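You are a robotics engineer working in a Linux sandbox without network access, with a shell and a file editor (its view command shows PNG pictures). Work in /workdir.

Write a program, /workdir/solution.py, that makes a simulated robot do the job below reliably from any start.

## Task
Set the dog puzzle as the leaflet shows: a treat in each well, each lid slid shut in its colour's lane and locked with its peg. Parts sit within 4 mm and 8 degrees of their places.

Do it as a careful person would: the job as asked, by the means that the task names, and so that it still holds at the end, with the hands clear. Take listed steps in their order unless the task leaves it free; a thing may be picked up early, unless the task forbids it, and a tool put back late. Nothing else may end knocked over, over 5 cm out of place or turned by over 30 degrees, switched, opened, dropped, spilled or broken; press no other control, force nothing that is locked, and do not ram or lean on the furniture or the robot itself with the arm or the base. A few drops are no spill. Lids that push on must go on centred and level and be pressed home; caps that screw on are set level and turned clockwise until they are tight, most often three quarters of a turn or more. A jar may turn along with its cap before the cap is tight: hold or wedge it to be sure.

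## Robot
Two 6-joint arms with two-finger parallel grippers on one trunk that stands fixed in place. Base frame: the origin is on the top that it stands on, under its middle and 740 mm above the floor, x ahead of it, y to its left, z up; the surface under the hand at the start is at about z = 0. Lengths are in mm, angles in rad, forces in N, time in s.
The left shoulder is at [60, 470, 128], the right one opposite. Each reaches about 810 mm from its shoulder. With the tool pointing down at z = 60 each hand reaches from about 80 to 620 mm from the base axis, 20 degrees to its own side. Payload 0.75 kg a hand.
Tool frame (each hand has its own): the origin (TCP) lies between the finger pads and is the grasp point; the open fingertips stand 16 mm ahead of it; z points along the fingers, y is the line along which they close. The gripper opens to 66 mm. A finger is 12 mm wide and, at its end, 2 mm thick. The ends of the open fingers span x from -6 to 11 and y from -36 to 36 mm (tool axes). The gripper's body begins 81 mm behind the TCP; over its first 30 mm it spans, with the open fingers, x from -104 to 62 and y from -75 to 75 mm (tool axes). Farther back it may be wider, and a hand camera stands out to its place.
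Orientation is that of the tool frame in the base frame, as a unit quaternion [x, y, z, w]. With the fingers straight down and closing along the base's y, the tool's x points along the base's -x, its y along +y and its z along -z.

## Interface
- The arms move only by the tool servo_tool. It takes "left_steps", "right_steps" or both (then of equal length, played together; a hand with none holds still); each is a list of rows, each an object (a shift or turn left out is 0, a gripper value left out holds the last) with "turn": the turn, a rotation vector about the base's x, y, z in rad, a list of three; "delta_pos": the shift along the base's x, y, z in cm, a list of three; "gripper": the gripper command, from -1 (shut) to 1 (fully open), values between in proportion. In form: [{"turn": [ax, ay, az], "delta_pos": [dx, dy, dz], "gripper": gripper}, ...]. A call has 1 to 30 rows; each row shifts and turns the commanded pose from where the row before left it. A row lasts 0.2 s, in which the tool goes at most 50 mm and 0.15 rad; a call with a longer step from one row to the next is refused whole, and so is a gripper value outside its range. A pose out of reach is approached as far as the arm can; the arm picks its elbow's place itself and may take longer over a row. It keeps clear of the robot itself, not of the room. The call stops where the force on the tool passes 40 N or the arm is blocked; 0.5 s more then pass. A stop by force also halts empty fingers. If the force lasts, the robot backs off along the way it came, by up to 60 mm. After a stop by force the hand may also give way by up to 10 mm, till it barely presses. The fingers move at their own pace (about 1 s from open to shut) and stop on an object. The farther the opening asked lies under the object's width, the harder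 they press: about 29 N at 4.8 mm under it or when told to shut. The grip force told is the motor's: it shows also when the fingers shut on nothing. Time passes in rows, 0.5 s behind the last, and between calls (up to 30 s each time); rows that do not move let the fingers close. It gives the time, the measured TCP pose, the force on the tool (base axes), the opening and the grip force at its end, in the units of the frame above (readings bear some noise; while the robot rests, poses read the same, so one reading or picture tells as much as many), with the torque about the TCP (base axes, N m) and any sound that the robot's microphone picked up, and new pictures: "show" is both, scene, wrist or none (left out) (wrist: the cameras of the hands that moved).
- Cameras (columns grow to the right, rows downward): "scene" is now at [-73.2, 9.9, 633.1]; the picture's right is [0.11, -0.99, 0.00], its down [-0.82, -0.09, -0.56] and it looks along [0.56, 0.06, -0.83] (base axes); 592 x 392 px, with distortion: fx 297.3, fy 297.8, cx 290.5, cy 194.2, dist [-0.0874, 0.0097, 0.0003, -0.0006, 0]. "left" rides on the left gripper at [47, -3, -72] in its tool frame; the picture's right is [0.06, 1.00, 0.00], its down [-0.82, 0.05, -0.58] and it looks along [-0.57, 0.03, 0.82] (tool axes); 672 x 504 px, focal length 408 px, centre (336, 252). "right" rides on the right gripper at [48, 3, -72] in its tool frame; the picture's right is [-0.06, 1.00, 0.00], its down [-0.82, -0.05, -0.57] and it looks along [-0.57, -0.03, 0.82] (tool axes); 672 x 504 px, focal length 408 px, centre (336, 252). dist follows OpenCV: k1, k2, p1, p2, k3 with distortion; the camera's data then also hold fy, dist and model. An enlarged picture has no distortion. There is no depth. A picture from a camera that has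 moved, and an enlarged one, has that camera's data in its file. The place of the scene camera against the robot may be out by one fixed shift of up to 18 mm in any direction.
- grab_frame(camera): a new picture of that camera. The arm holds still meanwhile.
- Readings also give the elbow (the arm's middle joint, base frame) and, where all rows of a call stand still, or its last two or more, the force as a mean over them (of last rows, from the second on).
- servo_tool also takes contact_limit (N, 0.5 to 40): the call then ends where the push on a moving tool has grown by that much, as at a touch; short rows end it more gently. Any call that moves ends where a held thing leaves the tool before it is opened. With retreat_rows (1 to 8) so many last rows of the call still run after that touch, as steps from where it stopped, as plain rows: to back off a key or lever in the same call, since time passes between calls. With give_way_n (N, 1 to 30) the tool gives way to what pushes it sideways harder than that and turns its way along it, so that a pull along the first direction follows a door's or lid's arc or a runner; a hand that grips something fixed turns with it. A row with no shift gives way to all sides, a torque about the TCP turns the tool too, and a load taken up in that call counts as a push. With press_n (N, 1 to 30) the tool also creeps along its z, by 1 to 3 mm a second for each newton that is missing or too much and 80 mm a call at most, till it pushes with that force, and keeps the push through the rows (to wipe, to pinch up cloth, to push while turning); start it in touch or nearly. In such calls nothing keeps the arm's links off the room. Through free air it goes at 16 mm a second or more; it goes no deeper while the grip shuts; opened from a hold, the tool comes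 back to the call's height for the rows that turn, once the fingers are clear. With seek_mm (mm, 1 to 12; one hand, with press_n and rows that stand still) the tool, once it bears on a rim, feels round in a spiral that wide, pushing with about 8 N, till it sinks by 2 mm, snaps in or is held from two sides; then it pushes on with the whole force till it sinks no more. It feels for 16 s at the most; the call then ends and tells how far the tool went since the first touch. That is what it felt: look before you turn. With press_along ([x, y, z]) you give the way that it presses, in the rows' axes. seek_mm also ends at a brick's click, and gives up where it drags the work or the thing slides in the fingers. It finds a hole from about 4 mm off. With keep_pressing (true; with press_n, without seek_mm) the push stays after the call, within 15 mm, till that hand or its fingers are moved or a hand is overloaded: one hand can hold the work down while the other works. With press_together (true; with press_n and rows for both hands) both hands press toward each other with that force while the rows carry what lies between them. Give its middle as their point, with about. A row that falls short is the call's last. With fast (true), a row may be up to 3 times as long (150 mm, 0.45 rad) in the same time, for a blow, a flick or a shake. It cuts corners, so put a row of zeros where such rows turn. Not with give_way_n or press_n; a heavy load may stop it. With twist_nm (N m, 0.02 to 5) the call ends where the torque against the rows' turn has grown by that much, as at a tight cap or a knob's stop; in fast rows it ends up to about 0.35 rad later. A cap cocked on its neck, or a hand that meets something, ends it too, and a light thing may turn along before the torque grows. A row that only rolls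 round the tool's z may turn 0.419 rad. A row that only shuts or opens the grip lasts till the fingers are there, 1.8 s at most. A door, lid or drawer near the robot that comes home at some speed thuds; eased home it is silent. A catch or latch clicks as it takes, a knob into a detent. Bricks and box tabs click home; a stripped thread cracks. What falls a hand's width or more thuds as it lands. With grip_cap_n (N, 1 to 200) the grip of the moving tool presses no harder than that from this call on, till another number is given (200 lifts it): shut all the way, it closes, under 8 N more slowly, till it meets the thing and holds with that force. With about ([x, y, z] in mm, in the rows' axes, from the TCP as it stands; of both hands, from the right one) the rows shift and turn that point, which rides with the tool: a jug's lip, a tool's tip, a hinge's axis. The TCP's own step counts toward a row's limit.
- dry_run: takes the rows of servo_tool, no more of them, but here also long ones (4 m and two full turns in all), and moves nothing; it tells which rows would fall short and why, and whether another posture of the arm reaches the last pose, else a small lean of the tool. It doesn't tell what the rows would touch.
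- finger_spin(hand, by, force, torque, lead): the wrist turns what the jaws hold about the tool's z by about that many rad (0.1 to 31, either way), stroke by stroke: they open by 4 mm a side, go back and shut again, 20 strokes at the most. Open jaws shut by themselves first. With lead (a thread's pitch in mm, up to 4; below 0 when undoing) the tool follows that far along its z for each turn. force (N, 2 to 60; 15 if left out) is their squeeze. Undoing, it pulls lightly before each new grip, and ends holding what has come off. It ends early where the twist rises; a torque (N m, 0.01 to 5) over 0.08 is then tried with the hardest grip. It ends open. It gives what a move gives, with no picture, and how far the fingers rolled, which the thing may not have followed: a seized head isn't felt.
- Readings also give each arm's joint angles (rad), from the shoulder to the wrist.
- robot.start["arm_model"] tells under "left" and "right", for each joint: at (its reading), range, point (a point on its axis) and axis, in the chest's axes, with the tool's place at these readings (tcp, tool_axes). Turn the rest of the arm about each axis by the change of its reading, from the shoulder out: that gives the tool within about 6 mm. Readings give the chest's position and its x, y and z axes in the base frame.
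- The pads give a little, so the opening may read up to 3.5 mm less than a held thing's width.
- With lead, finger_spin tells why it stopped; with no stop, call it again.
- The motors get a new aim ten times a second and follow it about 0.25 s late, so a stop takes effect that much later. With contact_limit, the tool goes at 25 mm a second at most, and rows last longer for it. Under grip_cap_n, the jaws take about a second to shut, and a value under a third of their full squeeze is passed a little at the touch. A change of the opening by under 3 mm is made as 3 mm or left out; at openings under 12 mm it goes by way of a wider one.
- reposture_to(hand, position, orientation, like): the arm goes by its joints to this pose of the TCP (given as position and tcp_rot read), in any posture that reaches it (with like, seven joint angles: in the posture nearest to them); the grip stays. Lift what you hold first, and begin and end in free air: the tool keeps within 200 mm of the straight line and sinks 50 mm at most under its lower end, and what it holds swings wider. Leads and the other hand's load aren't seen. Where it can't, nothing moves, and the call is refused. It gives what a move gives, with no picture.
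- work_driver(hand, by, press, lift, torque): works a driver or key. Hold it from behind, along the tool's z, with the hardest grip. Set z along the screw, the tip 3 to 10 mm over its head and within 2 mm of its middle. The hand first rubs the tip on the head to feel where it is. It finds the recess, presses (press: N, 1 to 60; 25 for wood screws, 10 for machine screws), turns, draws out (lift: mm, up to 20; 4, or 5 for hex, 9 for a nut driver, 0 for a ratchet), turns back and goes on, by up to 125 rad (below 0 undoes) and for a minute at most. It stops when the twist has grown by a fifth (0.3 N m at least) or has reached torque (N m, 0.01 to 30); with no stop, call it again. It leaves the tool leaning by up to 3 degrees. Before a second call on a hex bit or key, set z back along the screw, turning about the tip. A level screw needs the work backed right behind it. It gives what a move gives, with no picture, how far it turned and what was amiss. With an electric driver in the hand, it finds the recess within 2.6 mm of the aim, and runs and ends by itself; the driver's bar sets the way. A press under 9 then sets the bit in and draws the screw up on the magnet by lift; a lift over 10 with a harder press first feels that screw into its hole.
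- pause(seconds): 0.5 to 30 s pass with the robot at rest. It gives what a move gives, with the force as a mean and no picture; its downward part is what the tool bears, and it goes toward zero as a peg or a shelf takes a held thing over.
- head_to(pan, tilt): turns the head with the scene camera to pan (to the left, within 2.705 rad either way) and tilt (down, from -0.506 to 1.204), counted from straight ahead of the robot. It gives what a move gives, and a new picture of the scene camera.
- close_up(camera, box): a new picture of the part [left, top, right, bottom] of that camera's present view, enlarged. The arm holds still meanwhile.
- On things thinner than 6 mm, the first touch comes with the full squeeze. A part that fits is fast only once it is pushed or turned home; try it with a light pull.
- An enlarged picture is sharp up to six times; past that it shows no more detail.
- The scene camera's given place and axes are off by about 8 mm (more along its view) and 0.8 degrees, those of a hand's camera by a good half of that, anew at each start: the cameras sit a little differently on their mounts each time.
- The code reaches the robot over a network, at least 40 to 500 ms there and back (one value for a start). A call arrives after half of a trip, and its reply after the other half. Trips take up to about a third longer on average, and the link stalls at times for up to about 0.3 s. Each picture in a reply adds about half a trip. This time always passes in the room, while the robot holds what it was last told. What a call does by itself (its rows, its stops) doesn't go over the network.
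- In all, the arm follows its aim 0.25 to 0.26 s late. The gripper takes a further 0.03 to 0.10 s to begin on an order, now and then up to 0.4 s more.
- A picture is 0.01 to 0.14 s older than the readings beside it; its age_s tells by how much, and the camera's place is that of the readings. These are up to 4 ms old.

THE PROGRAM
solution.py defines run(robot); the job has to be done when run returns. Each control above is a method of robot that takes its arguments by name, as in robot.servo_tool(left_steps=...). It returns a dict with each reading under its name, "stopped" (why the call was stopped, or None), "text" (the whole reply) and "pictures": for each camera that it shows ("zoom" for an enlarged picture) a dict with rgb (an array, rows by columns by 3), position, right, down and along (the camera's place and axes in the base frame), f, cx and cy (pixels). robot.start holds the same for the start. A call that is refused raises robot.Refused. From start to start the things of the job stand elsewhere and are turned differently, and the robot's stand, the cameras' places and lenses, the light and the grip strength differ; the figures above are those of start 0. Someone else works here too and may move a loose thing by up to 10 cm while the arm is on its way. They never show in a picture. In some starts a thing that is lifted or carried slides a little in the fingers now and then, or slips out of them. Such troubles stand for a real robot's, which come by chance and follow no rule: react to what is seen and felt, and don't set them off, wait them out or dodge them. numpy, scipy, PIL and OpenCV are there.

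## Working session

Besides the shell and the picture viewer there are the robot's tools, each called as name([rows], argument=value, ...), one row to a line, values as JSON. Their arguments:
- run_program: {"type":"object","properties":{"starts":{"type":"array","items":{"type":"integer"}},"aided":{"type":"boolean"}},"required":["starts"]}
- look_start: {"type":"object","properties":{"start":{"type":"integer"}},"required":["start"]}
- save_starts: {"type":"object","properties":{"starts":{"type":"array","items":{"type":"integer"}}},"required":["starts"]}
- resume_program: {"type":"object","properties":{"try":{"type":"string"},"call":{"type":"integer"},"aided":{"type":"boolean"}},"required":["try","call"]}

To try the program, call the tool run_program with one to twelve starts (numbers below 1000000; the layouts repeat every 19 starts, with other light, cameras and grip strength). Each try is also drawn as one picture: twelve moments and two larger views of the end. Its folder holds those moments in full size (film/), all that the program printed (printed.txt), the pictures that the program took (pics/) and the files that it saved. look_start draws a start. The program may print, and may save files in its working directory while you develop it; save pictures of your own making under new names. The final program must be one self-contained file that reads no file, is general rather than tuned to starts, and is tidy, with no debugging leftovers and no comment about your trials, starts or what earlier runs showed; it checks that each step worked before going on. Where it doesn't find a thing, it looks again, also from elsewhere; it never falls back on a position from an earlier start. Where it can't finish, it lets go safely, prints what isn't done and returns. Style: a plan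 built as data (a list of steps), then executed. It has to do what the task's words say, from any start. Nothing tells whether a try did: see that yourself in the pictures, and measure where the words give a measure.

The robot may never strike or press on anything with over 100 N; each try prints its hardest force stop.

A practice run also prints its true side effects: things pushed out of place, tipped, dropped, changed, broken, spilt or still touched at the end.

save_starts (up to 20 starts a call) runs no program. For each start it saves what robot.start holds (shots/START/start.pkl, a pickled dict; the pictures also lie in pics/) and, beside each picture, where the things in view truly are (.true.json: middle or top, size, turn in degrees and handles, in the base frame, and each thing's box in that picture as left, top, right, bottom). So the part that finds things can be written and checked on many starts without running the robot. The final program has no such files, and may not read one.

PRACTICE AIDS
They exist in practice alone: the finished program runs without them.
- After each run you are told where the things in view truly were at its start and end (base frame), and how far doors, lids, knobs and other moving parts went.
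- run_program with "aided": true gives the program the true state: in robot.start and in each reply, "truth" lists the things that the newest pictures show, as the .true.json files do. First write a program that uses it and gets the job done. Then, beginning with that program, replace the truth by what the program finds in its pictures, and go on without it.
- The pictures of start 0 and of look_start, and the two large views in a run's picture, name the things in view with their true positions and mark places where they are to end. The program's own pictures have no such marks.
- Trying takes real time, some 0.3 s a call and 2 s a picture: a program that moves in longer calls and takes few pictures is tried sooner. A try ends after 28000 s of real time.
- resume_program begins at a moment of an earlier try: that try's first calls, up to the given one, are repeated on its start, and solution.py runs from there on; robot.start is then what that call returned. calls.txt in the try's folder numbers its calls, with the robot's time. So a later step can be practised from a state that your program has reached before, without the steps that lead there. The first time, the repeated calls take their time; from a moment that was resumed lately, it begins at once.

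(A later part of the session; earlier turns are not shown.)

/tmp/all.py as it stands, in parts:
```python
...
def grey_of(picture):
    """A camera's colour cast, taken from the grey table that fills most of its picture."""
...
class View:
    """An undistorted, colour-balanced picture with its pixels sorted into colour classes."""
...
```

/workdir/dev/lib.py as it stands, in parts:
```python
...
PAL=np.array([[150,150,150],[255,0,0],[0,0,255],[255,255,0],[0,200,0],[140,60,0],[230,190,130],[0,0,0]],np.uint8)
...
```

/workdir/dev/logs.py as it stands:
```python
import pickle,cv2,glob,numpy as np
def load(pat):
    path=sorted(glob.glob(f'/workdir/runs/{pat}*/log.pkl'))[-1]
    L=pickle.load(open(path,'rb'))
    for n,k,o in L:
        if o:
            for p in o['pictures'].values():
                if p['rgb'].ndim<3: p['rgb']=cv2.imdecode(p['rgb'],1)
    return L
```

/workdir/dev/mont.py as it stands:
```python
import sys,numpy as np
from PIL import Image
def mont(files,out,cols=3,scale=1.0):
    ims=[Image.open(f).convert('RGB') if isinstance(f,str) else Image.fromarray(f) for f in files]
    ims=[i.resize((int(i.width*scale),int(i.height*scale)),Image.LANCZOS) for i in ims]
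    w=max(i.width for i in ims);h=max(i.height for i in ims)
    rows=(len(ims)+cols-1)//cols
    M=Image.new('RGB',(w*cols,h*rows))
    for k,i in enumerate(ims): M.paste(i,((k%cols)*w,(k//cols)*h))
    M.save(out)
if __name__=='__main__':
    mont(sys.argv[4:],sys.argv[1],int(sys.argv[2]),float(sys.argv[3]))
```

```bash
cd /workdir; cat src/70_job.py; cat dev/hook.py dev/build.sh dev/ovl.py
```

```text
# ---------------------------------------------------------------- the job

GRIP_FORCE = {"treat": 5.0, "lid": 200.0, "peg": 200.0}
TRIES = 7


@dataclass(eq=False)
class Step:
    """One line of the plan: a part is to end at a place in a lane, given in the board's frame."""
    text: str
    action: str
    shape: Shape
    lane: int
    y: float
    z: float
    release_z: float = 0.0      # where the fingers let it go
    rim_z: float = DECK_Z       # the height from which on it is hemmed in
    slack_y: float = 0.0        # how much farther along the lane it may as well be

    @property
    def place(self):
        return shift(LANE_X[self.lane], self.y, self.z)

    def met_by(self, part):
        if part.shape is not self.shape or part.seat is None:
            return False
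        x, y, z = part.seat[:3, 3] - self.place[:3, 3]
        if self.slack_y:
            y -= np.clip(y, -15, self.slack_y)
        spin = wrap(heading(part.seat) * self.shape.symmetry) / self.shape.symmetry
        return np.hypot(x, y) < 3.5 and abs(z) < 3.5 and tilt(part.seat) < 6 * DEG and abs(spin) < 7.6 * DEG


def make_plan():
    """The leaflet's order: all treats, then all lids, then all pegs."""
    plan = [Step(f"put a treat into the {name} lane's well", "set_part", TREAT, lane, WELL_Y, WELL_FLOOR_Z,
                 release_z=DECK_Z - 8) for lane, name in COLOUR_NAMES.items()]
    for lane, name in COLOUR_NAMES.items():
        plan += [Step(f"lay the {name} lid into its lane", "set_part", LIDS[lane], lane, LID_LAID_Y, DECK_Z,
                      release_z=DECK_Z, rim_z=RAIL_Z, slack_y=LID_SHUT_Y - LID_LAID_Y),
                 Step(f"slide the {name} lid shut", "slide_lid", LIDS[lane], lane, LID_SHUT_Y, DECK_Z)]
    return plan + [Step(f"lock the {name} lid with its peg", "set_part", PEGS[lane], lane, HOLE_Y, HOLE_FLOOR_Z,
                        release_z=HOLE_FLOOR_Z + 1) for lane, name in COLOUR_NAMES.items()]


def nearest_equal(shape, pose):
    """Of the motions that leave a part looking the same, the one nearest to a pose."""
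    spins = turn(2, np.linspace(0, 2 * np.pi, 720 if shape.symmetry == YAWS else shape.symmetry, endpoint=False))
    if shape.kind != "lid":
        spins = np.concatenate([spins, about(shape.middle, turn(0, np.pi)) @ spins])
    return spins[np.einsum("nij,ij->n", spins[:, :3, :3], pose[:3, :3]).argmax()]


class Job(World):
    """Carries out the steps of a plan."""

    def prepare(self):
        self.park()
        for arm in self.arms:
            for yaw in (0.5, -0.5, 1.0):
                if arm.find_fingers():
                    break
                self.travel(arm, arm.home @ turn(2, yaw))
        for attempt in range(4):
            try:
                self.calibrate_arms()
                return self.find_parts(tumbled=False)
            except Setback as setback:
                print(f"Starting the measurements again: {setback}.")
                for arm in self.arms:
                    arm.errors = np.zeros(18)
                self.head_error = np.eye(4)
        raise Setback("the arms could not be measured against the board")

    def done(self, step):
        return any(step.met_by(part) for part in self.parts)

    def execute(self, plan):
        """Always takes the first step that is open, until none is left that may be tried."""
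        tries = dict.fromkeys(plan, 0)
        while True:
            ready = [step for step in plan if not self.done(step) and tries[step] < TRIES
                     and all(self.done(other) for other in plan[:plan.index(step)] if other.lane == step.lane)]
            if not ready:
                return
            step = ready[0]
            tries[step] += 1
            try:
                getattr(self, step.action)(step)
            except Setback as setback:
                print(f"While trying to {step.text}: {setback}.")
                self.recover()
            for part in self.parts:
                if part.seat is not None and not any(other.met_by(part) for other in plan):
                    part.pose, part.seat = self.pose_of(part), None

    def recover(self):
        """Lifts the hands clear, notes a lost load and looks over the table afresh."""
        for _ in range(3):
            try:
                for arm in self.arms:
                    load = self.load()
                    if load and load.arm is arm and arm.opening < grip_width(load.shape, load.hold) - 7:
                        load.arm = None
                    below = transform(arm.pose, PAD)[2] - (45 if load and load.arm is arm else 5)
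                    arm.rise(CLEAR_Z - below)
                self.find_board()
                return self.find_parts(tumbled=True)
            except Setback as setback:
                print(f"While looking again: {setback}.")

    # choosing

    def allowed(self, arm, tool, lift):
        """Near its own body, the robot has the last word on what it can reach."""
        if min(norm(tool[:2, 3]), norm(tool[:2, 3] - arm.kinematics.shoulder[:2])) > 230:
            return True
        return arm.reaches(self.route(arm, shift(z=lift) @ tool) + [arm.joints_for(tool)])

    def release_pose(self, step):
        return self.board @ shift(LANE_X[step.lane], step.y, step.release_z)

    def seat_costs(self, arm, step, solids):
        pose = self.release_pose(step)
        return (put_costs(arm, step.shape, pose, solids)
                + blindness(arm, shift(z=15) @ pose @ holds(GRIP_HEIGHT[step.shape.kind]), self.board))

    def plan_pick(self, part, step):
        """The best way to take a loose part to its place or, failing that, to where it can be taken anew."""
        solids, shape = self.solids(but=part), part.shape
        picks = {arm: pick_costs(arm, shape, part.pose, solids) + 0.8 * (norm(arm.lack(arm.home)) < 45) for arm in self.arms}
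        seats = {arm: self.seat_costs(arm, step, solids) for arm in self.arms}
        options = [carry for arm in self.arms for carry in carries(arm, shape, picks[arm], seats[arm], shape.symmetry)]
        for carry in sorted(options, key=lambda carry: carry.cost)[:8]:
            if carry.cost < 9 and self.allowed(carry.arm, part.pose @ carry.hold, lift_over(part.pose)):
                return carry
        options = []
        for spot in self.spots_between(part, step)[:12]:
            for arm in self.arms:
                options += carries(arm, shape, picks[arm], put_costs(arm, shape, spot, solids), YAWS)[:6]
        for carry in sorted(options, key=lambda carry: carry.cost)[:20]:
            if self.allowed(carry.arm, part.pose @ carry.hold, lift_over(part.pose)):
                return carry
        raise Setback(f"no hand can take the {shape} where it lies")

    def spots_between(self, part, step):
        """Bare places on the table, the best ones for taking a part anew first."""
        spots = grid(np.arange(100, 521, 35), np.arange(-420, 421, 35), [0.0])
        gaps = np.min([(spots @ faces[:, :3].T - faces[:, 3])[:, :16:2].max(1) for faces in self.solids(but=part)], 0)
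        if self.dish is not None:
            gaps = np.minimum(gaps, norm(spots[:, :2] - self.dish) - 95)
        reach = np.min([norm(spots[:, :2] - arm.kinematics.shoulder[:2]) for arm in self.arms], 0)
        origin = transform(part.arm.pose, PAD) if part.arm else part.pose[:3, 3]
        costs = norm(spots - origin) + 2 * norm(spots - self.release_pose(step)[:3, 3]) + 3 * np.abs(reach - 420) - 3 * np.minimum(gaps, 80)
        return [shift(*spots[i]) for i in np.argsort(costs) if gaps[i] > 48]

    def choose_part(self, step):
        """The part for a step; of the treats, the loose one that is nearest to the board."""
        parts = [part for part in self.parts if part.shape is step.shape and part.seat is None]
        if not parts:
            raise Setback(f"no {step.shape} is left")
        part = min(parts, key=lambda part: np.inf if part.pose is None else norm(part.pose[:3, 3] - self.board[:3, 3]))
        if part.pose is None:
            self.search(part)
        return part

    # handling

    def set_part(self, step):
        part = self.load()
        if part and part.shape is not step.shape:
            return self.stand_aside(part, step)
        if not part:
            part = self.choose_part(step)
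            self.pick(part, step)
        goals = self.release_pose(step) @ turn(2, np.arange(step.shape.symmetry) * 2 * np.pi / step.shape.symmetry)
        costs = self.costs_as_held(part, goals) + blindness(part.arm, shift(z=15) @ goals @ part.hold, self.board)
        if np.isfinite(costs.min()):
            self.insert(part, step, inverse(self.board) @ goals[costs.argmin()])
        else:
            self.stand_aside(part, step)

    def costs_as_held(self, part, goals):
        return work_cost(part.arm, goals @ part.hold, lift_over(goals[0]), part.arm.opening + 6, self.solids(but=part), 2.0)

    def pick(self, part, step):
        carry = self.plan_pick(part, step)
        for _ in range(4):
            arm, hover = carry.arm, shift(z=lift_over(part.pose)) @ part.pose @ carry.hold
            self.travel(arm, hover, WIDE_OPEN)
            self.watch_loose(arm, part, 45 if part.shape is TREAT else 130)
            carry = self.plan_pick(part, step)
            change = difference(shift(z=lift_over(part.pose)) @ part.pose @ carry.hold, hover)
            if carry.arm is arm and norm(change[:3]) < 25 * DEG and norm(change[3:]) < 30:
                break
        arm, width = carry.arm, grip_width(part.shape, carry.hold)
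        grasp = part.pose @ carry.hold
        above = transform(part.pose, part.shape.corners)[:, 2].max() + 14 - transform(grasp, PAD)[2]
        self.travel(arm, shift(z=lift_over(part.pose)) @ grasp)
        arm.glide(shift(z=above) @ grasp, within=(3.0, 4.0), opening=width + 14)
        before = part.pose
        self.watch_loose(arm, part, 20)
        change = inverse(before) @ part.pose
        if norm(transform(change, part.shape.middle) - part.shape.middle) > 12:
            raise Setback(f"the {part.shape} has moved")
        part.pose = part.pose @ nearest_equal(part.shape, inverse(change))
        grasp = part.pose @ carry.hold
        arm.glide(shift(z=above - 4) @ grasp, within=(2.0, 4.0))
        if arm.glide(grasp, stride=10.0, within=(1.0, 2.0)) > 5:
            raise Setback(f"the fingers do not get down round the {part.shape}")
        arm.grip(0, GRIP_FORCE[part.shape.kind])
        if not width - 6 < arm.opening < width + 3:
            arm.grip(width + 14)
            raise Setback(f"the fingers did not close on the {part.shape}")
        hold = inverse(part.pose) @ arm.pose
        part.hold = hold @ shift(y=transform(inverse(hold), GRIP_HEIGHT[part.shape.kind] * Z)[1])
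        lift, part.arm, part.pose = lift_over(part.pose), arm, None
        arm.rise(lift)
        self.watch_load(part, arm.look())

    def let_go(self, part):
        arm = part.arm
        part.arm = None
        arm.grip(arm.opening + 8)
        arm.rise(25)
        arm.rise(25, WIDE_OPEN)

    def insert(self, part, step, seat):
        """Lowers the held part into the board, looking at both on the way, and lets it go there."""
        arm, depth = part.arm, step.rim_z - step.release_z

        def lower(height, **options):
            return arm.glide(self.board @ shift(z=height) @ seat @ part.hold, inverse(part.hold)[:3, 3], **options)

        def watch():
            view = arm.look()
            self.watch_load(part, view)
            self.watch_board(arm, view, seat[:3, 3])

        lift = lift_over(seat)
        self.travel(arm, self.board @ shift(z=lift) @ seat @ part.hold)
        watch()
        lower(lift - 5, within=(5.0, 8.0))
        lower(max(depth + 9, LIP_Z + 5 - step.release_z), within=(1.5, 3.0))
        watch()
        lower(depth + 4, stride=8.0, within=(0.5, 2.0))
        entered = max(depth - 7, 0)
        if lower(entered, stride=4.0, within=(np.inf, 1.5)) > 3.5:
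            raise Setback(f"the {part.shape} does not go in")
        if entered:
            left = (arm.pose @ inverse(part.hold) - self.board @ seat)[2, 3]
            arm.glide(shift(z=-left) @ arm.pose, stride=8.0, within=(np.inf, 1.5))
        part.seat = shift(z=step.z - step.release_z) @ seat
        self.let_go(part)
        self.watch_seat(arm, part, [shift(z=z) @ part.seat for z in (0, 6, 14)])

    def stand_aside(self, part, step):
        """Stands the held part on the table, where a hand can take it in a way that suits its place."""
        solids, spins = self.solids(but=part), turn(2, np.arange(YAWS) * 2 * np.pi / YAWS)
        seats = {arm: self.seat_costs(arm, step, solids) for arm in self.arms}
        options = []
        for spot in self.spots_between(part, step)[:12]:
            costs = self.costs_as_held(part, spot @ spins)
            for index in np.argsort(costs)[:8]:
                if np.isfinite(costs[index]):
                    onward = [carry.cost for arm in self.arms for carry in carries(
                        arm, part.shape, pick_costs(arm, part.shape, spot @ spins[index], solids), seats[arm], part.shape.symmetry)]
                    options.append((costs[index] + min(onward + [20]), spot @ spins[index]))
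            if options and min(options, key=first)[0] < 6:
                break
        if not options:
            raise Setback(f"there is no room to put the {part.shape} down")
        arm, pose = part.arm, min(options, key=first)[1]
        self.travel(arm, shift(z=lift_over(pose)) @ pose @ part.hold)
        self.watch_load(part, arm.look())
        tip = inverse(part.hold)[:3, 3]
        arm.glide(shift(z=12) @ pose @ part.hold, tip, within=(4.0, 3.0))
        arm.glide(shift(z=-3) @ pose @ part.hold, tip, stride=4.0, within=(np.inf, 1.5))
        part.pose = pose
        self.let_go(part)
        arm.rise(CLEAR_Z + 5 - transform(arm.pose, PAD)[2])

    def slide_lid(self, step):
        """Pushes the lid home by its knob, between open fingers, so that it stays flat in its lane."""
        lid = next(part for part in self.parts if part.shape is step.shape)
        opening, options = 2 * KNOB_RADIUS + 14, []
        cages = holds(22.0)[np.abs(holds(22.0)[..., 1, 1]) > 0.85]
        pushes = cages @ shift(y=np.sign(cages[:, 1, 1]) * 7)
        for arm in self.arms:
            costs = sum(work_cost(arm, self.board @ shift(LANE_X[step.lane], y, DECK_Z) @ pushes, 30, opening, self.solids(but=lid))
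                        for y in (lid.seat[1, 3] - 7, LID_SHUT_Y + 3))
            turning = np.abs(arm.joints_for(self.board @ step.place @ cages) - arm.joints_for(arm.pose)).max(-1)
            costs += 0.5 * turning + 8 * (1 - np.abs(cages[:, 1, 1])) + 2 * blindness(arm, self.board @ shift(z=40) @ step.place @ cages, self.board)
            options.append((costs.min(), arm, costs.argmin()))
        cost, arm, index = min(options, key=first)
        if not np.isfinite(cost):
            raise Setback("no hand can get behind its knob")

        def in_lane(y):
            return self.board @ shift(LANE_X[step.lane], y, DECK_Z)

        self.travel(arm, shift(z=35) @ in_lane(lid.seat[1, 3]) @ cages[index], WIDE_OPEN)
        self.watch_seat(arm, lid, [lid.seat])
        start = in_lane(lid.seat[1, 3]) @ cages[index]
        arm.glide(shift(z=20) @ start, within=(2.0, 4.0), opening=opening)
        if arm.glide(start, stride=10.0, within=(2.0, 2.5)) > 6:
            raise Setback("the fingers do not get down round its knob")
        along = self.board[:3, 1]
        arm.glide(in_lane(LID_SHUT_Y - 8) @ pushes[index], way=along, stride=12.0, within=(2.0, 3.0))
        arm.glide(in_lane(LID_SHUT_Y + 1.5) @ pushes[index], way=along, stride=4.0, within=(np.inf, 1.0))
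        arm.grip(opening + 8)
        arm.rise(25)
        arm.rise(20, WIDE_OPEN)
        spin = shift(*-lid.seat[:3, 3]) @ lid.seat
        self.watch_seat(arm, lid, [shift(LANE_X[step.lane], y, DECK_Z) @ spin for y in np.arange(LID_SHUT_Y, -40, -6)])

    def finish(self):
        """Leaves the hands empty and clear."""
        self.park()


def run(robot):
    plan, job = make_plan(), Job(robot)
    try:
        job.prepare()
        job.execute(plan)
        job.finish()
    except (Setback, robot.Refused) as trouble:
        print(f"Giving up: {trouble}.")
    left = [step.text for step in plan if not job.done(step)]
    print("Not done: " + "; ".join(left) + "." if left else "The puzzle is set.")


# ================= dev hook =================
import pickle as _pk, traceback as _tb, os as _os
LOG, DBG, _S = [], [], {'t': 0, 'truth': {}, 'fits': [], 'n': 0, 'ov': {}}
def dbg(*a): DBG.append('%4d %4.0f ' % (_S['n'], _S['t']) + ' '.join(str(x) for x in a))
def _f(v, d=1): return '(' + ' '.join('%.*f' % (d, x) for x in np.ravel(v)) + ')'
class _Logged:
    def __init__(s, r):
        s._r = r; s.Refused = r.Refused; s.start = r.start; s._log('start', {}, r.start)
    def _log(s, name, k, o):
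        o = dict(o); _S['t'] = o.get('t', _S['t']); _S['n'] = len(LOG)
        if o.get('pictures') and 'truth' in o: _S['truth'] = o['truth']
        o['pictures'] = {c: dict(p, rgb=cv2.imencode('.webp', np.asarray(p['rgb']), [cv2.IMWRITE_WEBP_QUALITY, 101])[1]) for c, p in o.get('pictures', {}).items()}
        LOG.append((name, k, o))
        if name == 'dry_run': dbg('dry', o['text'][:200].replace('\n', ' '))
    def __getattr__(s, name):
        def call(**k):
            o = getattr(s._r, name)(**k); s._log(name, k, o); return o
        return call
def _truth(shape, pose):
    key = 'board' if shape is None else 'dog treat' if shape is TREAT else COLOUR_NAMES[shape.colour] + ' sl' if shape.kind == 'lid' else {RED: 'round', BLUE: 'square', YELLOW: 'six', GREEN: 'oval'}[shape.colour]
    T = [shift(*t['centre'][:2], t['foot_top_z'][0]) @ turn(2, t['yaw'] * DEG) for t in _S['truth'] if key in t['name']]
    return min(T, key=lambda t: norm(t[:3, 3] - pose[:3, 3])) if T else None
def _err(shape, pose):
    if pose is None: return 'None'
    T = _truth(shape, pose); k = shape.symmetry if shape else 1
    return _f(pose[:3, 3]) + ' h%.1f t%.1f' % (heading(pose) / DEG, tilt(pose) / DEG) + ('' if T is None else ' err' + _f((pose - T)[:3, 3]) + '%.1f' % (wrap((heading(pose) - heading(T)) * k) / k / DEG))
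def _draw(view, outline, fit, tag):
    im = _S['ov'].get(_S['n'])
    im = np.clip(view.image, 0, 255).astype(np.uint8)[..., ::-1].copy() if im is None else cv2.imdecode(im, 1)
    px = view.project(transform(fit.pose, outline(view, fit.pose)[0]))
    for u, k in zip(px, view.shows(px)):
        if k: cv2.circle(im, tuple(np.rint(u).astype(int).tolist()), 1, (0, 255, 0) if outline == BOARD.outline else (255, 0, 255), -1)
    cv2.putText(im, '%d %s %d/%d' % (_S['n'], tag, fit.matched, fit.expected), (4, 16 if outline == BOARD.outline else 34), 0, 0.55, (255, 255, 255), 2)
    _S['ov'][_S['n']] = cv2.imencode('.jpg', im, [cv2.IMWRITE_JPEG_QUALITY, 88])[1]
def _wrap(owner, name, after=None, before=None):
    g = globals(); f = g.get(name) if owner is None else getattr(owner, name, None)
    if f is None: return
    def w(*a, **k):
        if before: before(*a, **k)
        r = None
        try:
            r = f(*a, **k); return r
        except Setback as e:
            if not getattr(e, 'seen', 0): e.seen = 1; dbg('SETBACK', name, e)
            raise
        finally:
            try:
                if after: after(r, *a, **k)
            except Exception as e: dbg('hookerr', name, repr(e))
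    if owner is None: g[name] = w
    else: setattr(owner, name, w)
def _fs():
    s = ' '.join('%d/%d' % (f.matched, f.expected) for f in _S['fits']); _S['fits'] = []; return s
def _best(r, view, shape, *a, **k): _S['fits'].append(r); _S['last'] = (view, part_outline(shape), r, str(shape))
def _part_done(tag):
    if 'last' in _S: _draw(*_S.pop('last'))
    return tag + ' ' + _fs()
_wrap(None, 'fit_best', _best)
_wrap(None, 'fit_board', lambda r, view, *a, **k: (dbg('fit_board', r.matched, r.expected), _draw(view, BOARD.outline, r, 'board') if r.share > .3 else 0))
_wrap(None, 'fit_fingers', lambda r, *a: dbg('fingers %.2f' % r.share))
_wrap(None, 'fit_edges', lambda r, view, outline, *a: _S.setdefault('bf', []).append(r) if outline == BOARD.outline else 0)
_wrap(None, 'calibrate', lambda r, arms, s, b: dbg('cal', len(s), 'chi %.1f' % r[2], _f(r[0][s[-1].arm][:6]), _err(None, r[1])))
def _wb(r, w, arm, view, *a, **k):
    F = _S['bf']; _draw(view, BOARD.outline, F[0], 'board'); dbg('  board', ' '.join('%d/%d' % (f.matched, f.expected) for f in F), _err(None, w.board))
_wrap(World, 'watch_board', _wb, lambda *a, **k: _S.update(bf=[]))
_wrap(World, 'watch_load', lambda r, w, p, *a, **k: dbg(_part_done('  load'), 'pad', _f(transform(p.hold, PAD)), 'lean %.1f side %.1f' % (np.arctan2(p.hold[2, 0], -p.hold[2, 2]) / DEG, p.hold[2, 1] / DEG), _err(p.shape, p.arm.pose @ inverse(p.hold))))
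_wrap(World, 'watch_loose', lambda r, w, arm, p, *a, **k: dbg(_part_done('  loose'), _err(p.shape, p.pose)))
def _ws(r, w, arm, p, *a, **k):
    s = _part_done('  seat')
    if p.seat is None: return dbg(s, 'None')
    B, T = _truth(None, w.board), _truth(p.shape, w.board @ p.seat)
    dbg(s, _f(p.seat[:3, 3]), 'h%.1f t%.1f' % (heading(p.seat) / DEG, tilt(p.seat) / DEG), '' if B is None or T is None else 'true' + _f((inverse(B) @ T)[:3, 3]))
_wrap(World, 'watch_seat', _ws)
_wrap(World, 'find_parts', lambda r, w, *a, **k: [dbg('  leaflet', None if w.leaflet is None else _f(w.leaflet[:2, 3], 0))] + [dbg('  found', p.shape, _err(p.shape, p.pose)) for p in w.parts if p.seat is None and not p.arm])
_wrap(World, 'find_board', lambda r, w: dbg('  scene board', _err(None, w.board)))
_wrap(World, 'search', lambda r, w, p: dbg('  search', p.shape, _err(p.shape, p.pose)))
def _gl(r, arm, goal, tip=PAD, *a, **k):
    dbg('    glide', ' '.join(_f(x) for x in _S['tr']), 'z%.0f' % transform(goal, tip)[2], 'F' + _f(arm.reply[arm.side + '_contact_force'], 0)); _S['goal'] = None
_wrap(Arm, 'glide', _gl, lambda arm, goal, tip=PAD, *a, **k: _S.update(goal=(goal, tip), tr=[arm.lack(goal, tip)]))
_wrap(Arm, 'nudge', lambda r, arm, *a, **k: _S['tr'].append(arm.lack(*_S['goal'])) if _S.get('goal') else 0)
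_wrap(Arm, 'grip', lambda r, arm, o, *a: dbg('    grip %.1f -> %.1f' % (o, arm.opening), arm.reply[arm.side + '_gripper_force']))
_wrap(Job, 'plan_pick', lambda r, j, p, s: r and dbg('  plan', r.arm.side, 'cost %.1f' % r.cost, 'lean %.0f' % (np.arctan2(r.hold[2, 0], -r.hold[2, 2]) / DEG), 'span %.0f' % r.arm.kinematics.span(p.pose @ r.hold)))
for _n in ('set_part', 'slide_lid'): _wrap(Job, _n, None, lambda j, s: dbg('STEP', s.text))
for _n in ('stand_aside', 'recover', 'insert', 'review'): _wrap(Job, _n, None, lambda *a, _n=_n, **k: dbg(' ', _n))
_run = run
def run(robot):
    try:
        _run(_Logged(robot))
    except Exception:
        print('CRASH', _tb.format_exc()); dbg('CRASH', _tb.format_exc())
    finally:
        open('dbg.txt', 'w').write('\n'.join(DBG) + '\n')
        _pk.dump(_S['ov'], open('ov.pkl', 'wb'))
        _pk.dump(LOG, open('log.pkl', 'wb'))
#!/bin/bash
# build.sh [final]
cd /workdir
if [ "$1" = final ]; then cat src/*.py > solution.py; else cat src/*.py dev/hook.py > solution.py; fi
python -c "import ast;ast.parse(open('/workdir/solution.py').read())" && wc -l solution.py
# ovl.py run cols scale n1 n2 ... -> m.png of overlays (or raw pictures)
import sys,pickle,glob,cv2
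from mont import mont
d=sorted(glob.glob(f'/workdir/runs/{sys.argv[1]}*'))[-1];O=pickle.load(open(d+'/ov.pkl','rb'));L=None;ims=[]
for a in sys.argv[4:]:
    n=int(a.rstrip('r'))
    if n in O and not a.endswith('r'): ims.append(cv2.imdecode(O[n],1)[...,::-1].copy())
    else:
        L=L or pickle.load(open(d+'/log.pkl','rb'))
        while not L[n][2]['pictures']: n-=1
        ims.append(cv2.imdecode(list(L[n][2]['pictures'].values())[0]['rgb'],1))
mont(ims,'/workdir/dev/m.png',int(sys.argv[2]),float(sys.argv[3]))
```

```bash
cd /workdir; cat dev/lib.py; ls runs/009_start12; head -c 9000 runs/009_start12/dbg.txt
```

```text
import sys,glob,types,numpy as np
sys.path.insert(0,'/workdir/dev')
from logs import load
from mont import mont
exec(compile(''.join(open(f).read() for f in sorted(glob.glob('/workdir/src/*.py'))),'/tmp/all.py','exec'))
open('/tmp/all.py','w').write(''.join(open(f).read() for f in sorted(glob.glob('/workdir/src/*.py'))))
np.set_printoptions(precision=2,suppress=True,linewidth=200)
def truth_pose(t): return shift(*t['centre'][:2],t['foot_top_z'][0])@turn(2,t['yaw']*DEG)
def find(o,n): 
    r=[t for t in o['truth'] if n in t['name']];return r[0] if r else None
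def draw(view,outline,pose,im=None,col=(0,255,0)):
    im=np.clip(view.image,0,255).astype(np.uint8).copy() if im is None else im
    P=outline(view,pose)[0];px=view.project(transform(pose,P))
    for u,k in zip(px,view.shows(px)):
        if np.abs(u).max()<3000: cv2.circle(im,tuple(np.rint(u).astype(int).tolist()),1,col if k else (255,0,255),-1)
    return im
PAL=np.array([[150,150,150],[255,0,0],[0,0,255],[255,255,0],[0,200,0],[140,60,0],[230,190,130],[0,0,0]],np.uint8)
NAMES={'red sl':LIDS[RED],'blue sl':LIDS[BLUE],'yellow sl':LIDS[YELLOW],'green sl':LIDS[GREEN],'round':PEGS[RED],'square':PEGS[BLUE],'six':PEGS[YELLOW],'oval':PEGS[GREEN],'dog treat':TREAT}
calls.txt
dbg.txt
film
film.png
log.pkl
ov.pkl
pics
printed.txt
solution.py
   3   10 fingers 0.92
   4   10 fingers 0.99
   6   12 fit_board 688 748
   6   12 fit_board 232 746
   8   20 fit_board 591 614
   8   20 cal 1 chi 2.5 (0.7 -0.2 0.2 0.5 1.7 -2.5) (169.9 17.6 0.0) h91.1 t0.0 err(-2.1 4.6 0.0)0.1
  10   25 fit_board 533 554
  10   25 cal 2 chi 5.1 (0.4 -0.1 0.1 0.6 1.3 -3.2) (170.2 14.9 0.0) h91.5 t0.0 err(-1.8 1.9 0.0)0.5
  12   31 fit_board 544 551
  12   31 cal 3 chi 8.0 (0.4 -0.2 0.1 0.8 1.5 -3.2) (170.8 15.8 0.0) h91.5 t0.0 err(-1.2 2.8 0.0)0.5
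  15   42 fit_board 445 492
  15   42 cal 4 chi 8.5 (0.4 -0.1 0.1 0.8 1.5 -3.2) (170.9 15.7 0.0) h91.5 t0.0 err(-1.1 2.7 0.0)0.5
  18   56 fit_board 229 319
  18   56 cal 5 chi 10.4 (1.2 0.2 -0.4 -0.7 -2.2 -1.9) (172.3 15.7 0.0) h91.6 t0.0 err(0.3 2.7 0.0)0.6
  20   60 fit_board 476 540
  20   60 cal 6 chi 10.5 (1.1 0.2 -0.4 -0.7 -2.2 -2.2) (173.2 15.9 0.0) h91.7 t0.0 err(1.2 2.9 0.0)0.7
  22   68 fit_board 592 635
  22   68 cal 7 chi 11.2 (1.1 0.2 -0.4 -0.7 -2.2 -2.1) (173.1 15.8 0.0) h91.7 t0.0 err(1.1 2.8 0.0)0.7
  25   79 fit_board 432 572
  25   79 cal 8 chi 14.9 (1.2 0.2 -0.5 -0.9 -2.1 -2.1) (173.4 15.6 0.0) h91.7 t0.0 err(1.4 2.6 0.0)0.7
  28   87 fit_board 694 748
  28   87 fit_board 199 748
  29   89   leaflet (672 42)
  29   89   found dog treat (362.8 -239.9 0.0) h0.0 t0.0 err(8.8 3.1 -4.0)-2.0
  29   89   found dog treat (309.7 -212.5 0.0) h0.0 t0.0 err(8.7 2.5 -4.0)-2.0
  29   89   found dog treat (335.3 -294.2 0.0) h0.0 t0.0 err(9.3 1.8 -4.0)-2.0
  29   89   found dog treat (281.7 -266.8 0.0) h0.0 t0.0 err(8.7 1.2 -4.0)-2.0
  29   89   found red lid (370.3 40.0 0.0) h90.0 t0.0 err(2.3 5.0 0.0)4.0
  29   89   found blue lid (126.9 302.5 0.0) h90.0 t0.0 err(-3.1 1.5 0.0)-5.0
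  29   89   found yellow lid (424.0 356.3 0.0) h165.0 t0.0 err(-4.0 6.3 0.0)9.0
  29   89   found green lid (330.3 207.1 0.0) h90.0 t0.0 err(-1.7 4.1 0.0)-2.0
  29   89   found red peg (419.7 -109.6 0.0) h0.0 t0.0 err(4.7 6.4 0.0)-2.0
  29   89   found blue peg (437.5 186.9 0.0) h45.0 t0.0 err(0.5 6.9 0.0)-2.0
  29   89   found yellow peg (488.4 -244.3 0.0) h15.0 t0.0 err(7.4 6.7 0.0)-19.0
  29   89   found green peg (305.1 329.6 0.0) h45.0 t0.0 err(-3.9 3.6 0.0)-20.0
  29   89 STEP put a treat into the red lane's well
  29   89   plan right cost 3.2 lean -0 span 371
  31   96   loose 88/106 91/107 (306.1 -209.8 5.3) h-1.7 t0.0 err(5.1 5.2 1.3)-3.7
  31   96   plan right cost 2.2 lean -0 span 371
  35  102     glide (-0.6 1.6 -63.1) (4.2 1.1 -33.3) (1.1 -0.9 -11.2) (-0.5 0.4 -3.9) z35 F(-0 2 3)
  36  102   loose 113/145 113/145 (306.2 -209.9 5.0) h-3.0 t0.0 err(5.2 5.1 1.0)-5.0
  37  103     glide (-0.5 0.3 -8.2) (-0.3 0.7 -0.0) z31 F(0 -0 4)
  39  106     glide (-0.3 0.7 -14.0) (0.3 -0.4 -4.2) (0.4 -0.1 -0.4) z17 F(0 1 3)
  40  108     grip 0.0 -> 24.7 4.4
  42  110   load 86/105 pad (0.3 -0.3 12.4) lean 1.5 side 0.2 (308.3 -208.9 82.3) h-0.7 t2.0 err(6.3 4.1 0.3)-1.7
  42  110   insert
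  44  117   load 78/106 pad (0.3 -0.4 12.5) lean 1.9 side 0.1 (129.2 -103.5 83.1) h135.7 t0.9 err(4.2 2.5 0.1)-2.3
  44  117   board 324/369 146/307 152/240 (173.5 15.6 0.9) h91.8 t0.1 err(1.5 2.6 0.9)0.8
  44  117     glide (-0.2 5.0 -7.4) z76 F(-1 -7 -1)
  46  120     glide (-0.2 5.0 -35.4) (0.8 1.3 -10.5) (0.9 0.6 -2.9) z48 F(0 2 3)
  47  120   load 47/110 50/104 pad (0.1 -0.1 11.3) lean -7.9 side 0.1 (127.8 -100.6 51.9) h140.2 t10.0 err(2.8 0.4 1.9)0.2
  47  120   board 191/236 120/242 95/144 (173.0 15.0 0.9) h91.7 t0.0 err(1.0 2.0 0.9)0.7
  49  125     glide (0.5 1.8 -16.8) (-0.8 -0.1 -9.5) (-0.1 0.4 -0.5) z35 F(1 1 3)
  52  129     glide (-0.1 0.4 -11.5) (0.6 -0.9 -7.5) (0.7 -0.4 -3.4) (0.9 0.6 -0.3) z24 F(-0 2 4)
  52  129     glide (0.0 0.0 -1.3) z34 F(-0 2 4)
  53  130     grip 32.7 -> 30.8 0.0
  56  133   board 474/559 249/439 264/527 (173.3 15.7 -0.4) h91.8 t0.0 err(1.3 2.7 -0.4)0.8
  56  133   seat 47/123 (-112.9 49.2 13.1) h44.5 t0.2 true(-110.2 48.9 10.0)
  56  133 STEP put a treat into the red lane's well
  56  133 SETBACK plan_pick no hand can take the dog treat where it lies
  56  133   recover
  60  143 fit_board 703 748
  60  143 fit_board 170 748
  60  143   scene board (173.4 15.6 0.0) h91.7 t0.0 err(1.4 2.6 0.0)0.7
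  61  146   leaflet (670 27)
  61  146   found dog treat (129.3 -93.6 47.1) h165.0 t90.0 err(4.3 4.4 37.1)-5.0
  61  146   found dog treat (333.3 -291.9 4.0) h0.0 t0.0 err(7.3 4.1 0.0)-2.0
  61  146   found dog treat (359.7 -238.7 4.0) h0.0 t0.0 err(5.7 4.3 0.0)-2.0
  61  146   found dog treat (280.0 -264.9 4.0) h0.0 t0.0 err(7.0 3.1 0.0)-2.0
  61  146   found red lid (369.1 40.9 0.0) h90.0 t0.0 err(1.1 5.9 0.0)4.0
  61  146   found blue lid (126.9 302.5 0.0) h90.0 t0.0 err(-3.1 1.5 0.0)-5.0
  61  146   found yellow lid (425.5 357.2 0.0) h165.0 t0.0 err(-2.5 7.2 0.0)9.0
  61  146   found green lid (331.5 208.4 0.0) h90.0 t0.0 err(-0.5 5.4 0.0)-2.0
  61  146   found red peg (419.2 -110.3 0.0) h0.0 t0.0 err(4.2 5.7 0.0)-2.0
  61  146   found blue peg (436.8 186.4 0.0) h45.0 t0.0 err(-0.2 6.4 0.0)-2.0
  61  146   found yellow peg (488.6 -244.8 0.0) h0.0 t0.0 err(7.6 6.2 0.0)26.0
  61  146   found green peg (305.1 329.8 0.0) h45.0 t0.0 err(-3.9 3.8 0.0)-20.0
  61  146 STEP put a treat into the red lane's well
  61  146 SETBACK plan_pick no hand can take the dog treat where it lies
  61  146   recover
  63  155 fit_board 705 748
  63  155 fit_board 170 748
  63  155   scene board (173.4 15.6 0.0) h91.7 t0.0 err(1.4 2.6 0.0)0.7
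  64  157   leaflet (670 27)
  64  157   found dog treat (128.6 -93.6 47.1) h165.0 t90.0 err(3.6 4.4 37.1)-5.0
  64  157   found dog treat (360.6 -238.0 4.0) h0.0 t0.0 err(6.6 5.0 0.0)-2.0
  64  157   found dog treat (333.4 -292.6 4.0) h0.0 t0.0 err(7.4 3.4 0.0)-2.0
  64  157   found dog treat (280.1 -265.5 4.0) h0.0 t0.0 err(7.1 2.5 0.0)-2.0
  64  157   found red lid (369.1 40.9 0.0) h90.0 t0.0 err(1.1 5.9 0.0)4.0
  64  157   found blue lid (126.9 302.5 0.0) h90.0 t0.0 err(-3.1 1.5 0.0)-5.0
  64  157   found yellow lid (425.0 357.0 0.0) h165.0 t0.0 err(-3.0 7.0 0.0)9.0
  64  157   found green lid (331.5 208.4 0.0) h90.0 t0.0 err(-0.5 5.4 0.0)-2.0
  64  157   found red peg (419.2 -110.3 0.0) h0.0 t0.0 err(4.2 5.7 0.0)-2.0
  64  157   found blue peg (436.8 186.4 0.0) h45.0 t0.0 err(-0.2 6.4 0.0)-2.0
  64  157   found yellow peg (488.6 -244.8 0.0) h15.0 t0.0 err(7.6 6.2 0.0)-19.0
  64  157   found green peg (305.1 329.8 0.0) h45.0 t0.0 err(-3.9 3.8 0.0)-20.0
  64  157 STEP put a treat into the red lane's well
  64  157 SETBACK plan_pick no hand can take the dog treat where it lies
  64  157   recover
  66  165 fit_board 709 748
  66  165 fit_board 174 748
  66  165   scene board (173.4 15.6 0.0) h91.7 t0.0 err(1.4 2.6 0.0)0.7
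  67  168   leaflet (674 24)
  67  168   found dog treat (113.2 -92.3 47.1) h0.0 t90.0 err(-11.8 5.7 37.1)-5.0
  67  168   found dog treat (359.7 -238.7 4.0) h0.0 t0.0 err(5.7 4.3 0.0)-2.0
  67  168   found dog treat (280.0 -264.7 4.0) h0.0 t0.0 err(7.0 3.3 0.0)-2.0
  67  168   found dog treat (333.3 -291.9 4.0) h0.0 t0.0 err(7.3 4.1 0.0)-2.0
  67  168   found red lid (369.1 40.9 0.0) h90.0 t0.0 err(1.1 5.9 0.0)4.0
  67  168   found blue lid (126.9 302.5 0.0) h90.0 t0.0 err(-3.1 1.5 0.0)-5.0
  67  168   found yellow lid (425.5 357.2 0.0) h165.0 t0.0 err(-2.5 7.2 0.0)9.0
  67  168   found green lid (331.5 208.4 0.0) h90.0 t0.0 err(-0.5 5.4 0.0)-2.0
  67  168   found red peg (419.2 -110.3 0.0) h0.0 t0.0 err(4.2 5.7 0.0)-2.0
  67  168   found blue peg (436.8 186.4 0.0) h45.0 t0.0 err(-0.2 6.4 0.0)-2.0
  67  168   found yellow peg (488.6 -244.8 0.0) h15.0 t0.0 err(7.6 6.2 0.0)-19.0
  67  168   found green peg (305.1 329.8 0.0) h45.0 t0.0 err(-3.9 3.8 0.0)-20.0
  67  168 STEP put a treat into the red lane's well
  67  168 SETBACK plan_pick no hand can take the dog treat where it lies
  67  168   recover
  69  176 fit_board 704 748
  69  176 fit_board 176 748
  69  176   scene board (173.4 15.6 0.0) h91.7 t0.0 err(1.4 2.6 0.0)0.7
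  70  178   leaflet (670 27)
  70  178   found dog treat (128.2 -97.8 47.1) h135.0 t90.0 err(3.2 0.2 37.1)-5.0
  70  178   found dog treat (280.0 -264.7 4.0) h0.0 t0.0 err(7.0 3.3 0.0)-2.0
  70  178   found dog treat (360.6 -238.7 4.0) h0.0 t0.0 err(6.6 4.3 0.0)-2.0
  70  178   found dog treat (333.3 -291.9 4.0) h0.0 t0.0 err(7.3 4.1 0.0)-2.0
  70  178   found red lid (369.1 40.9 0.0) h90.0 t0.0 err(1.1 5.9 0.0)4.0
  70  178   found blue lid (126.9 302.5 0.0) h90.0 t0.0 err(-3.1 1.5 0.0)-5.0
  70  178   found yellow lid (425.5 357.2 0.0) h165.0 t0.0 err(-2.5 7.2 0.0)9.0
  70  178   found green lid (331.5 208.4 0.0) h90.0 t0.0 err(-0.5 5.4 0.0)-2.0
  70  178   found red peg (419.2 -110.3 0.0) h0.0 t0.0 err(4.2 5.7 0.0)-2.0
  70  178   found blue peg (436.8 186.4 0.0) h45.0 t0.0 err(-0.2 6.4 0.0)-2.0
  70  178   found yellow peg (488.6 -244.8 0.0) h0.0 t0.0 err(7.6 6.2 0.0)26.0
  70  178   found green peg (305.1 329.8 0.0) h45.0 t0.0 err(-3.9 3.8 0.0)-20.0
  70  178 STEP put a treat into the red lane's well
  70  178 SETBACK plan_pick no hand can take the dog treat where it lies
  70  178   recov
```

```bash
cd /workdir/dev; python ovl.py 009 2 1.0 36 44 47 56
```

```text
(no output)
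```

View /workdir/dev/m.png

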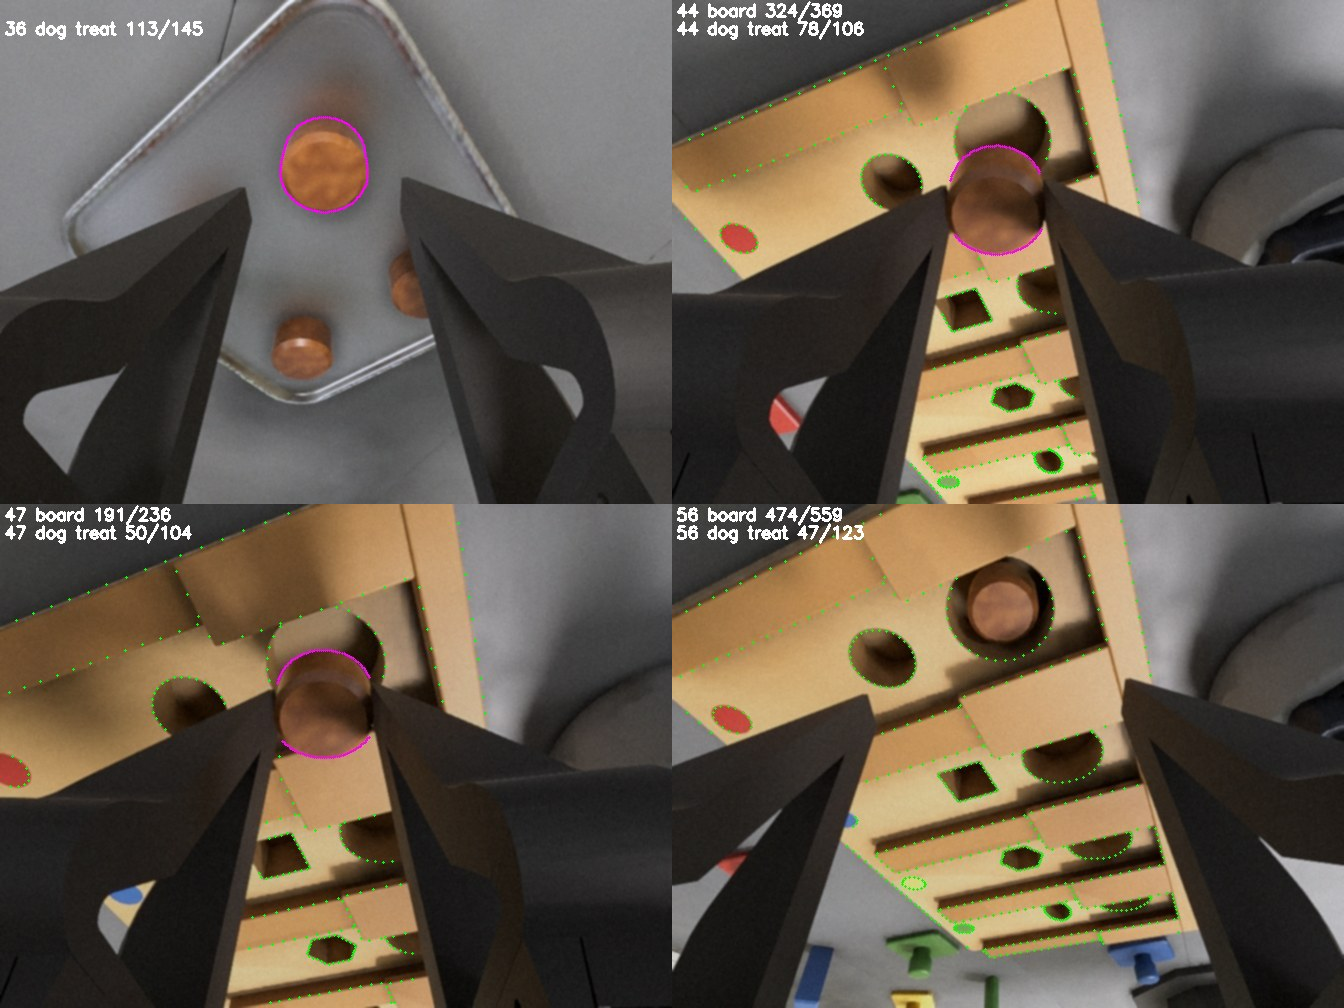

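```bash
cd /workdir/dev; cat logs.py mont.py; cat > t1.py <<'E'
from lib import *
import pickle
L=pickle.load(open('/workdir/runs/009_start12/log.pkl','rb'))
def pic(n):
    p=dict(list(L[n][2]['pictures'].values())[0]); p['rgb']=cv2.imdecode(p['rgb'],1); return p
g=grey_of(pic(4))
ims=[]
for n in (44,47,56):
    v=View(pic(n),g); sl=(slice(30,290),slice(200,460))
    im=np.clip(v.image,0,255); hsv=cv2.cvtColor(v.image,cv2.COLOR_RGB2HSV)
    hue=cv2.applyColorMap(np.clip((hsv[...,0]-10)*8,0,255).astype(np.uint8),cv2.COLORMAP_JET)[...,::-1]
    ims+=[im[sl].astype(np.uint8),PAL[v.labels][sl],hue[sl],np.dstack([(hsv[...,1]*255).astype(np.uint8)]*3)[sl]]
mont([np.ascontiguousarray(i) for i in ims],'m.png',4,1.3)
E
python t1.py
```

```text
import pickle,cv2,glob,numpy as np
def load(pat):
    path=sorted(glob.glob(f'/workdir/runs/{pat}*/log.pkl'))[-1]
    L=pickle.load(open(path,'rb'))
    for n,k,o in L:
        if o:
            for p in o['pictures'].values():
                if p['rgb'].ndim<3: p['rgb']=cv2.imdecode(p['rgb'],1)
    return L
import sys,numpy as np
from PIL import Image
def mont(files,out,cols=3,scale=1.0):
    ims=[Image.open(f).convert('RGB') if isinstance(f,str) else Image.fromarray(f) for f in files]
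    ims=[i.resize((int(i.width*scale),int(i.height*scale)),Image.LANCZOS) for i in ims]
    w=max(i.width for i in ims);h=max(i.height for i in ims)
    rows=(len(ims)+cols-1)//cols
    M=Image.new('RGB',(w*cols,h*rows))
    for k,i in enumerate(ims): M.paste(i,((k%cols)*w,(k//cols)*h))
    M.save(out)
if __name__=='__main__':
    mont(sys.argv[4:],sys.argv[1],int(sys.argv[2]),float(sys.argv[3]))
```

View /workdir/dev/m.png

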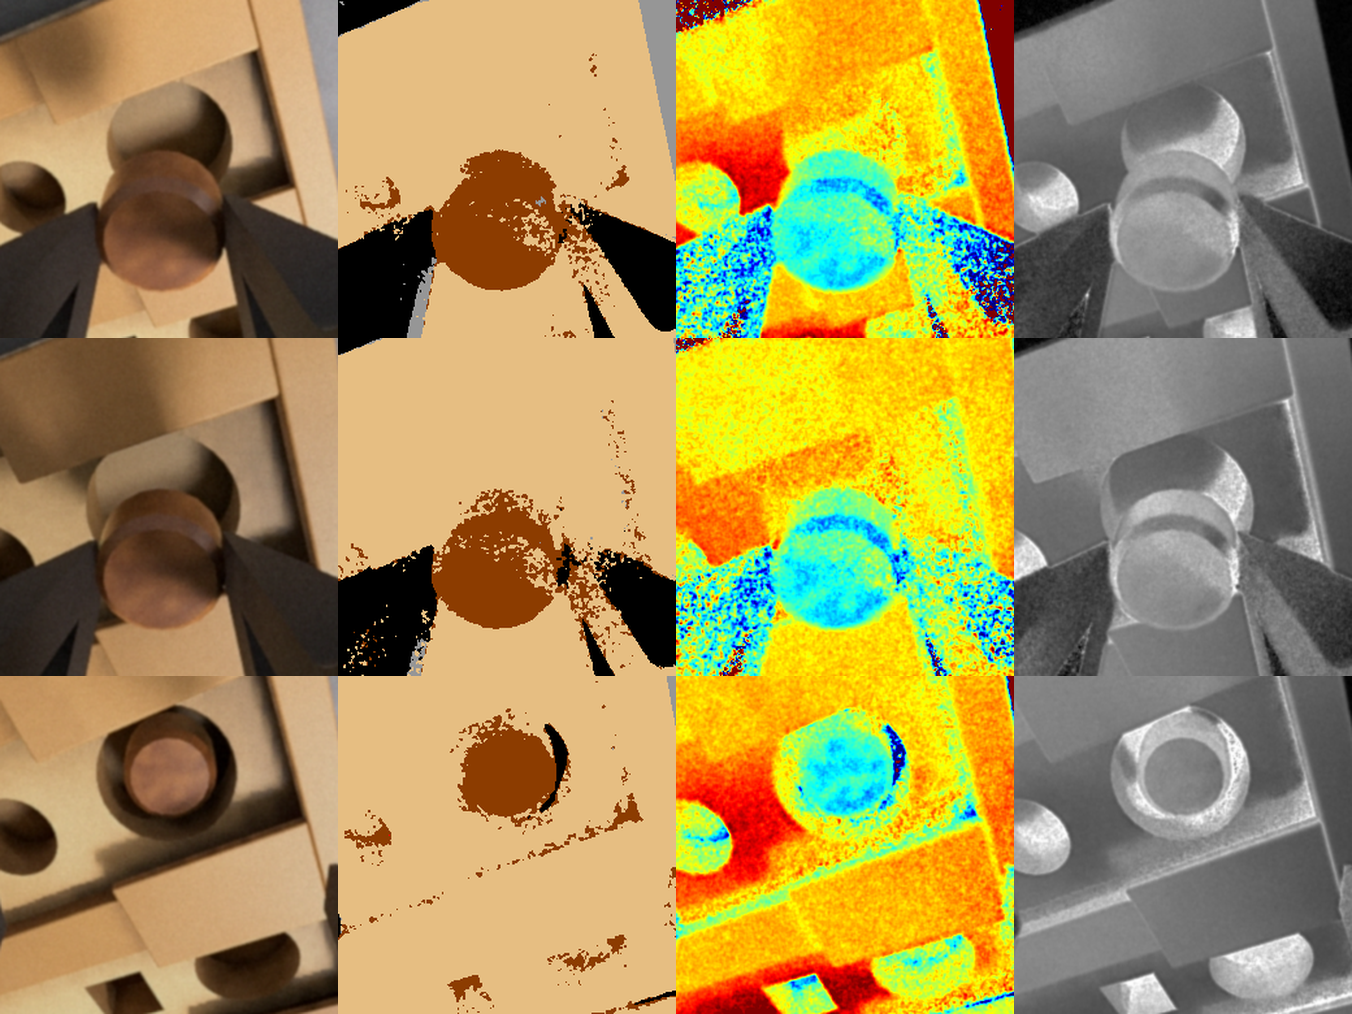

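```bash
cd /workdir; ls runs/009_start12/pics | head -20; ls runs/009_start12/pics | wc -l; head -20 runs/009_start12/calls.txt | cut -c1-150; cat runs/009_start12/pics/$(ls runs/009_start12/pics | grep json | sed -n 5p); du -sh runs/*; df -h /workdir | tail -1
```

```text
000_left.json
000_left.png
000_right.json
000_right.png
000_scene.json
000_scene.png
004_left.json
004_left.png
005_right.json
005_right.png
006_scene.json
006_scene.png
007_zoom.json
007_zoom.png
010_left.json
010_left.png
012_left.json
012_left.png
016_left.json
016_left.png
210
1 5.0 s servo_tool
2 9.7 s servo_tool
3 9.8 s grab_frame
4 10.3 s grab_frame
5 11.8 s head_to
6 12.7 s close_up
7 19.6 s servo_tool
8 19.8 s grab_frame
9 24.6 s servo_tool
10 24.7 s grab_frame
11 30.8 s servo_tool
12 31.0 s grab_frame
13 38.5 s servo_tool
14 42.0 s servo_tool
15 42.2 s grab_frame
16 49.3 s servo_tool
17 55.8 s servo_tool
18 55.9 s grab_frame
19 60.5 s servo_tool
20 60.7 s grab_frame
{"position": [285.6, -448.8, 336.8], "right": [0.0551, 0.9984, 0.0121], "down": [0.8194, -0.0522, 0.5709], "along": [0.5706, -0.0215, -0.8209], "f": 407.5, "cx": 336.0, "cy": 252.0, "age_s": 0.105}8.3M	runs/002_start0
27M	runs/003_start0
4.2M	runs/004_start0
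13M	runs/005_start3
13M	runs/005_start6
51M	runs/006_start3
49M	runs/006_start6
7.2M	runs/007_start3
7.1M	runs/007_start6
8.0M	runs/008_start6
66M	runs/009_start12
/dev/vda        252G  1.7G   80G   3% /
```

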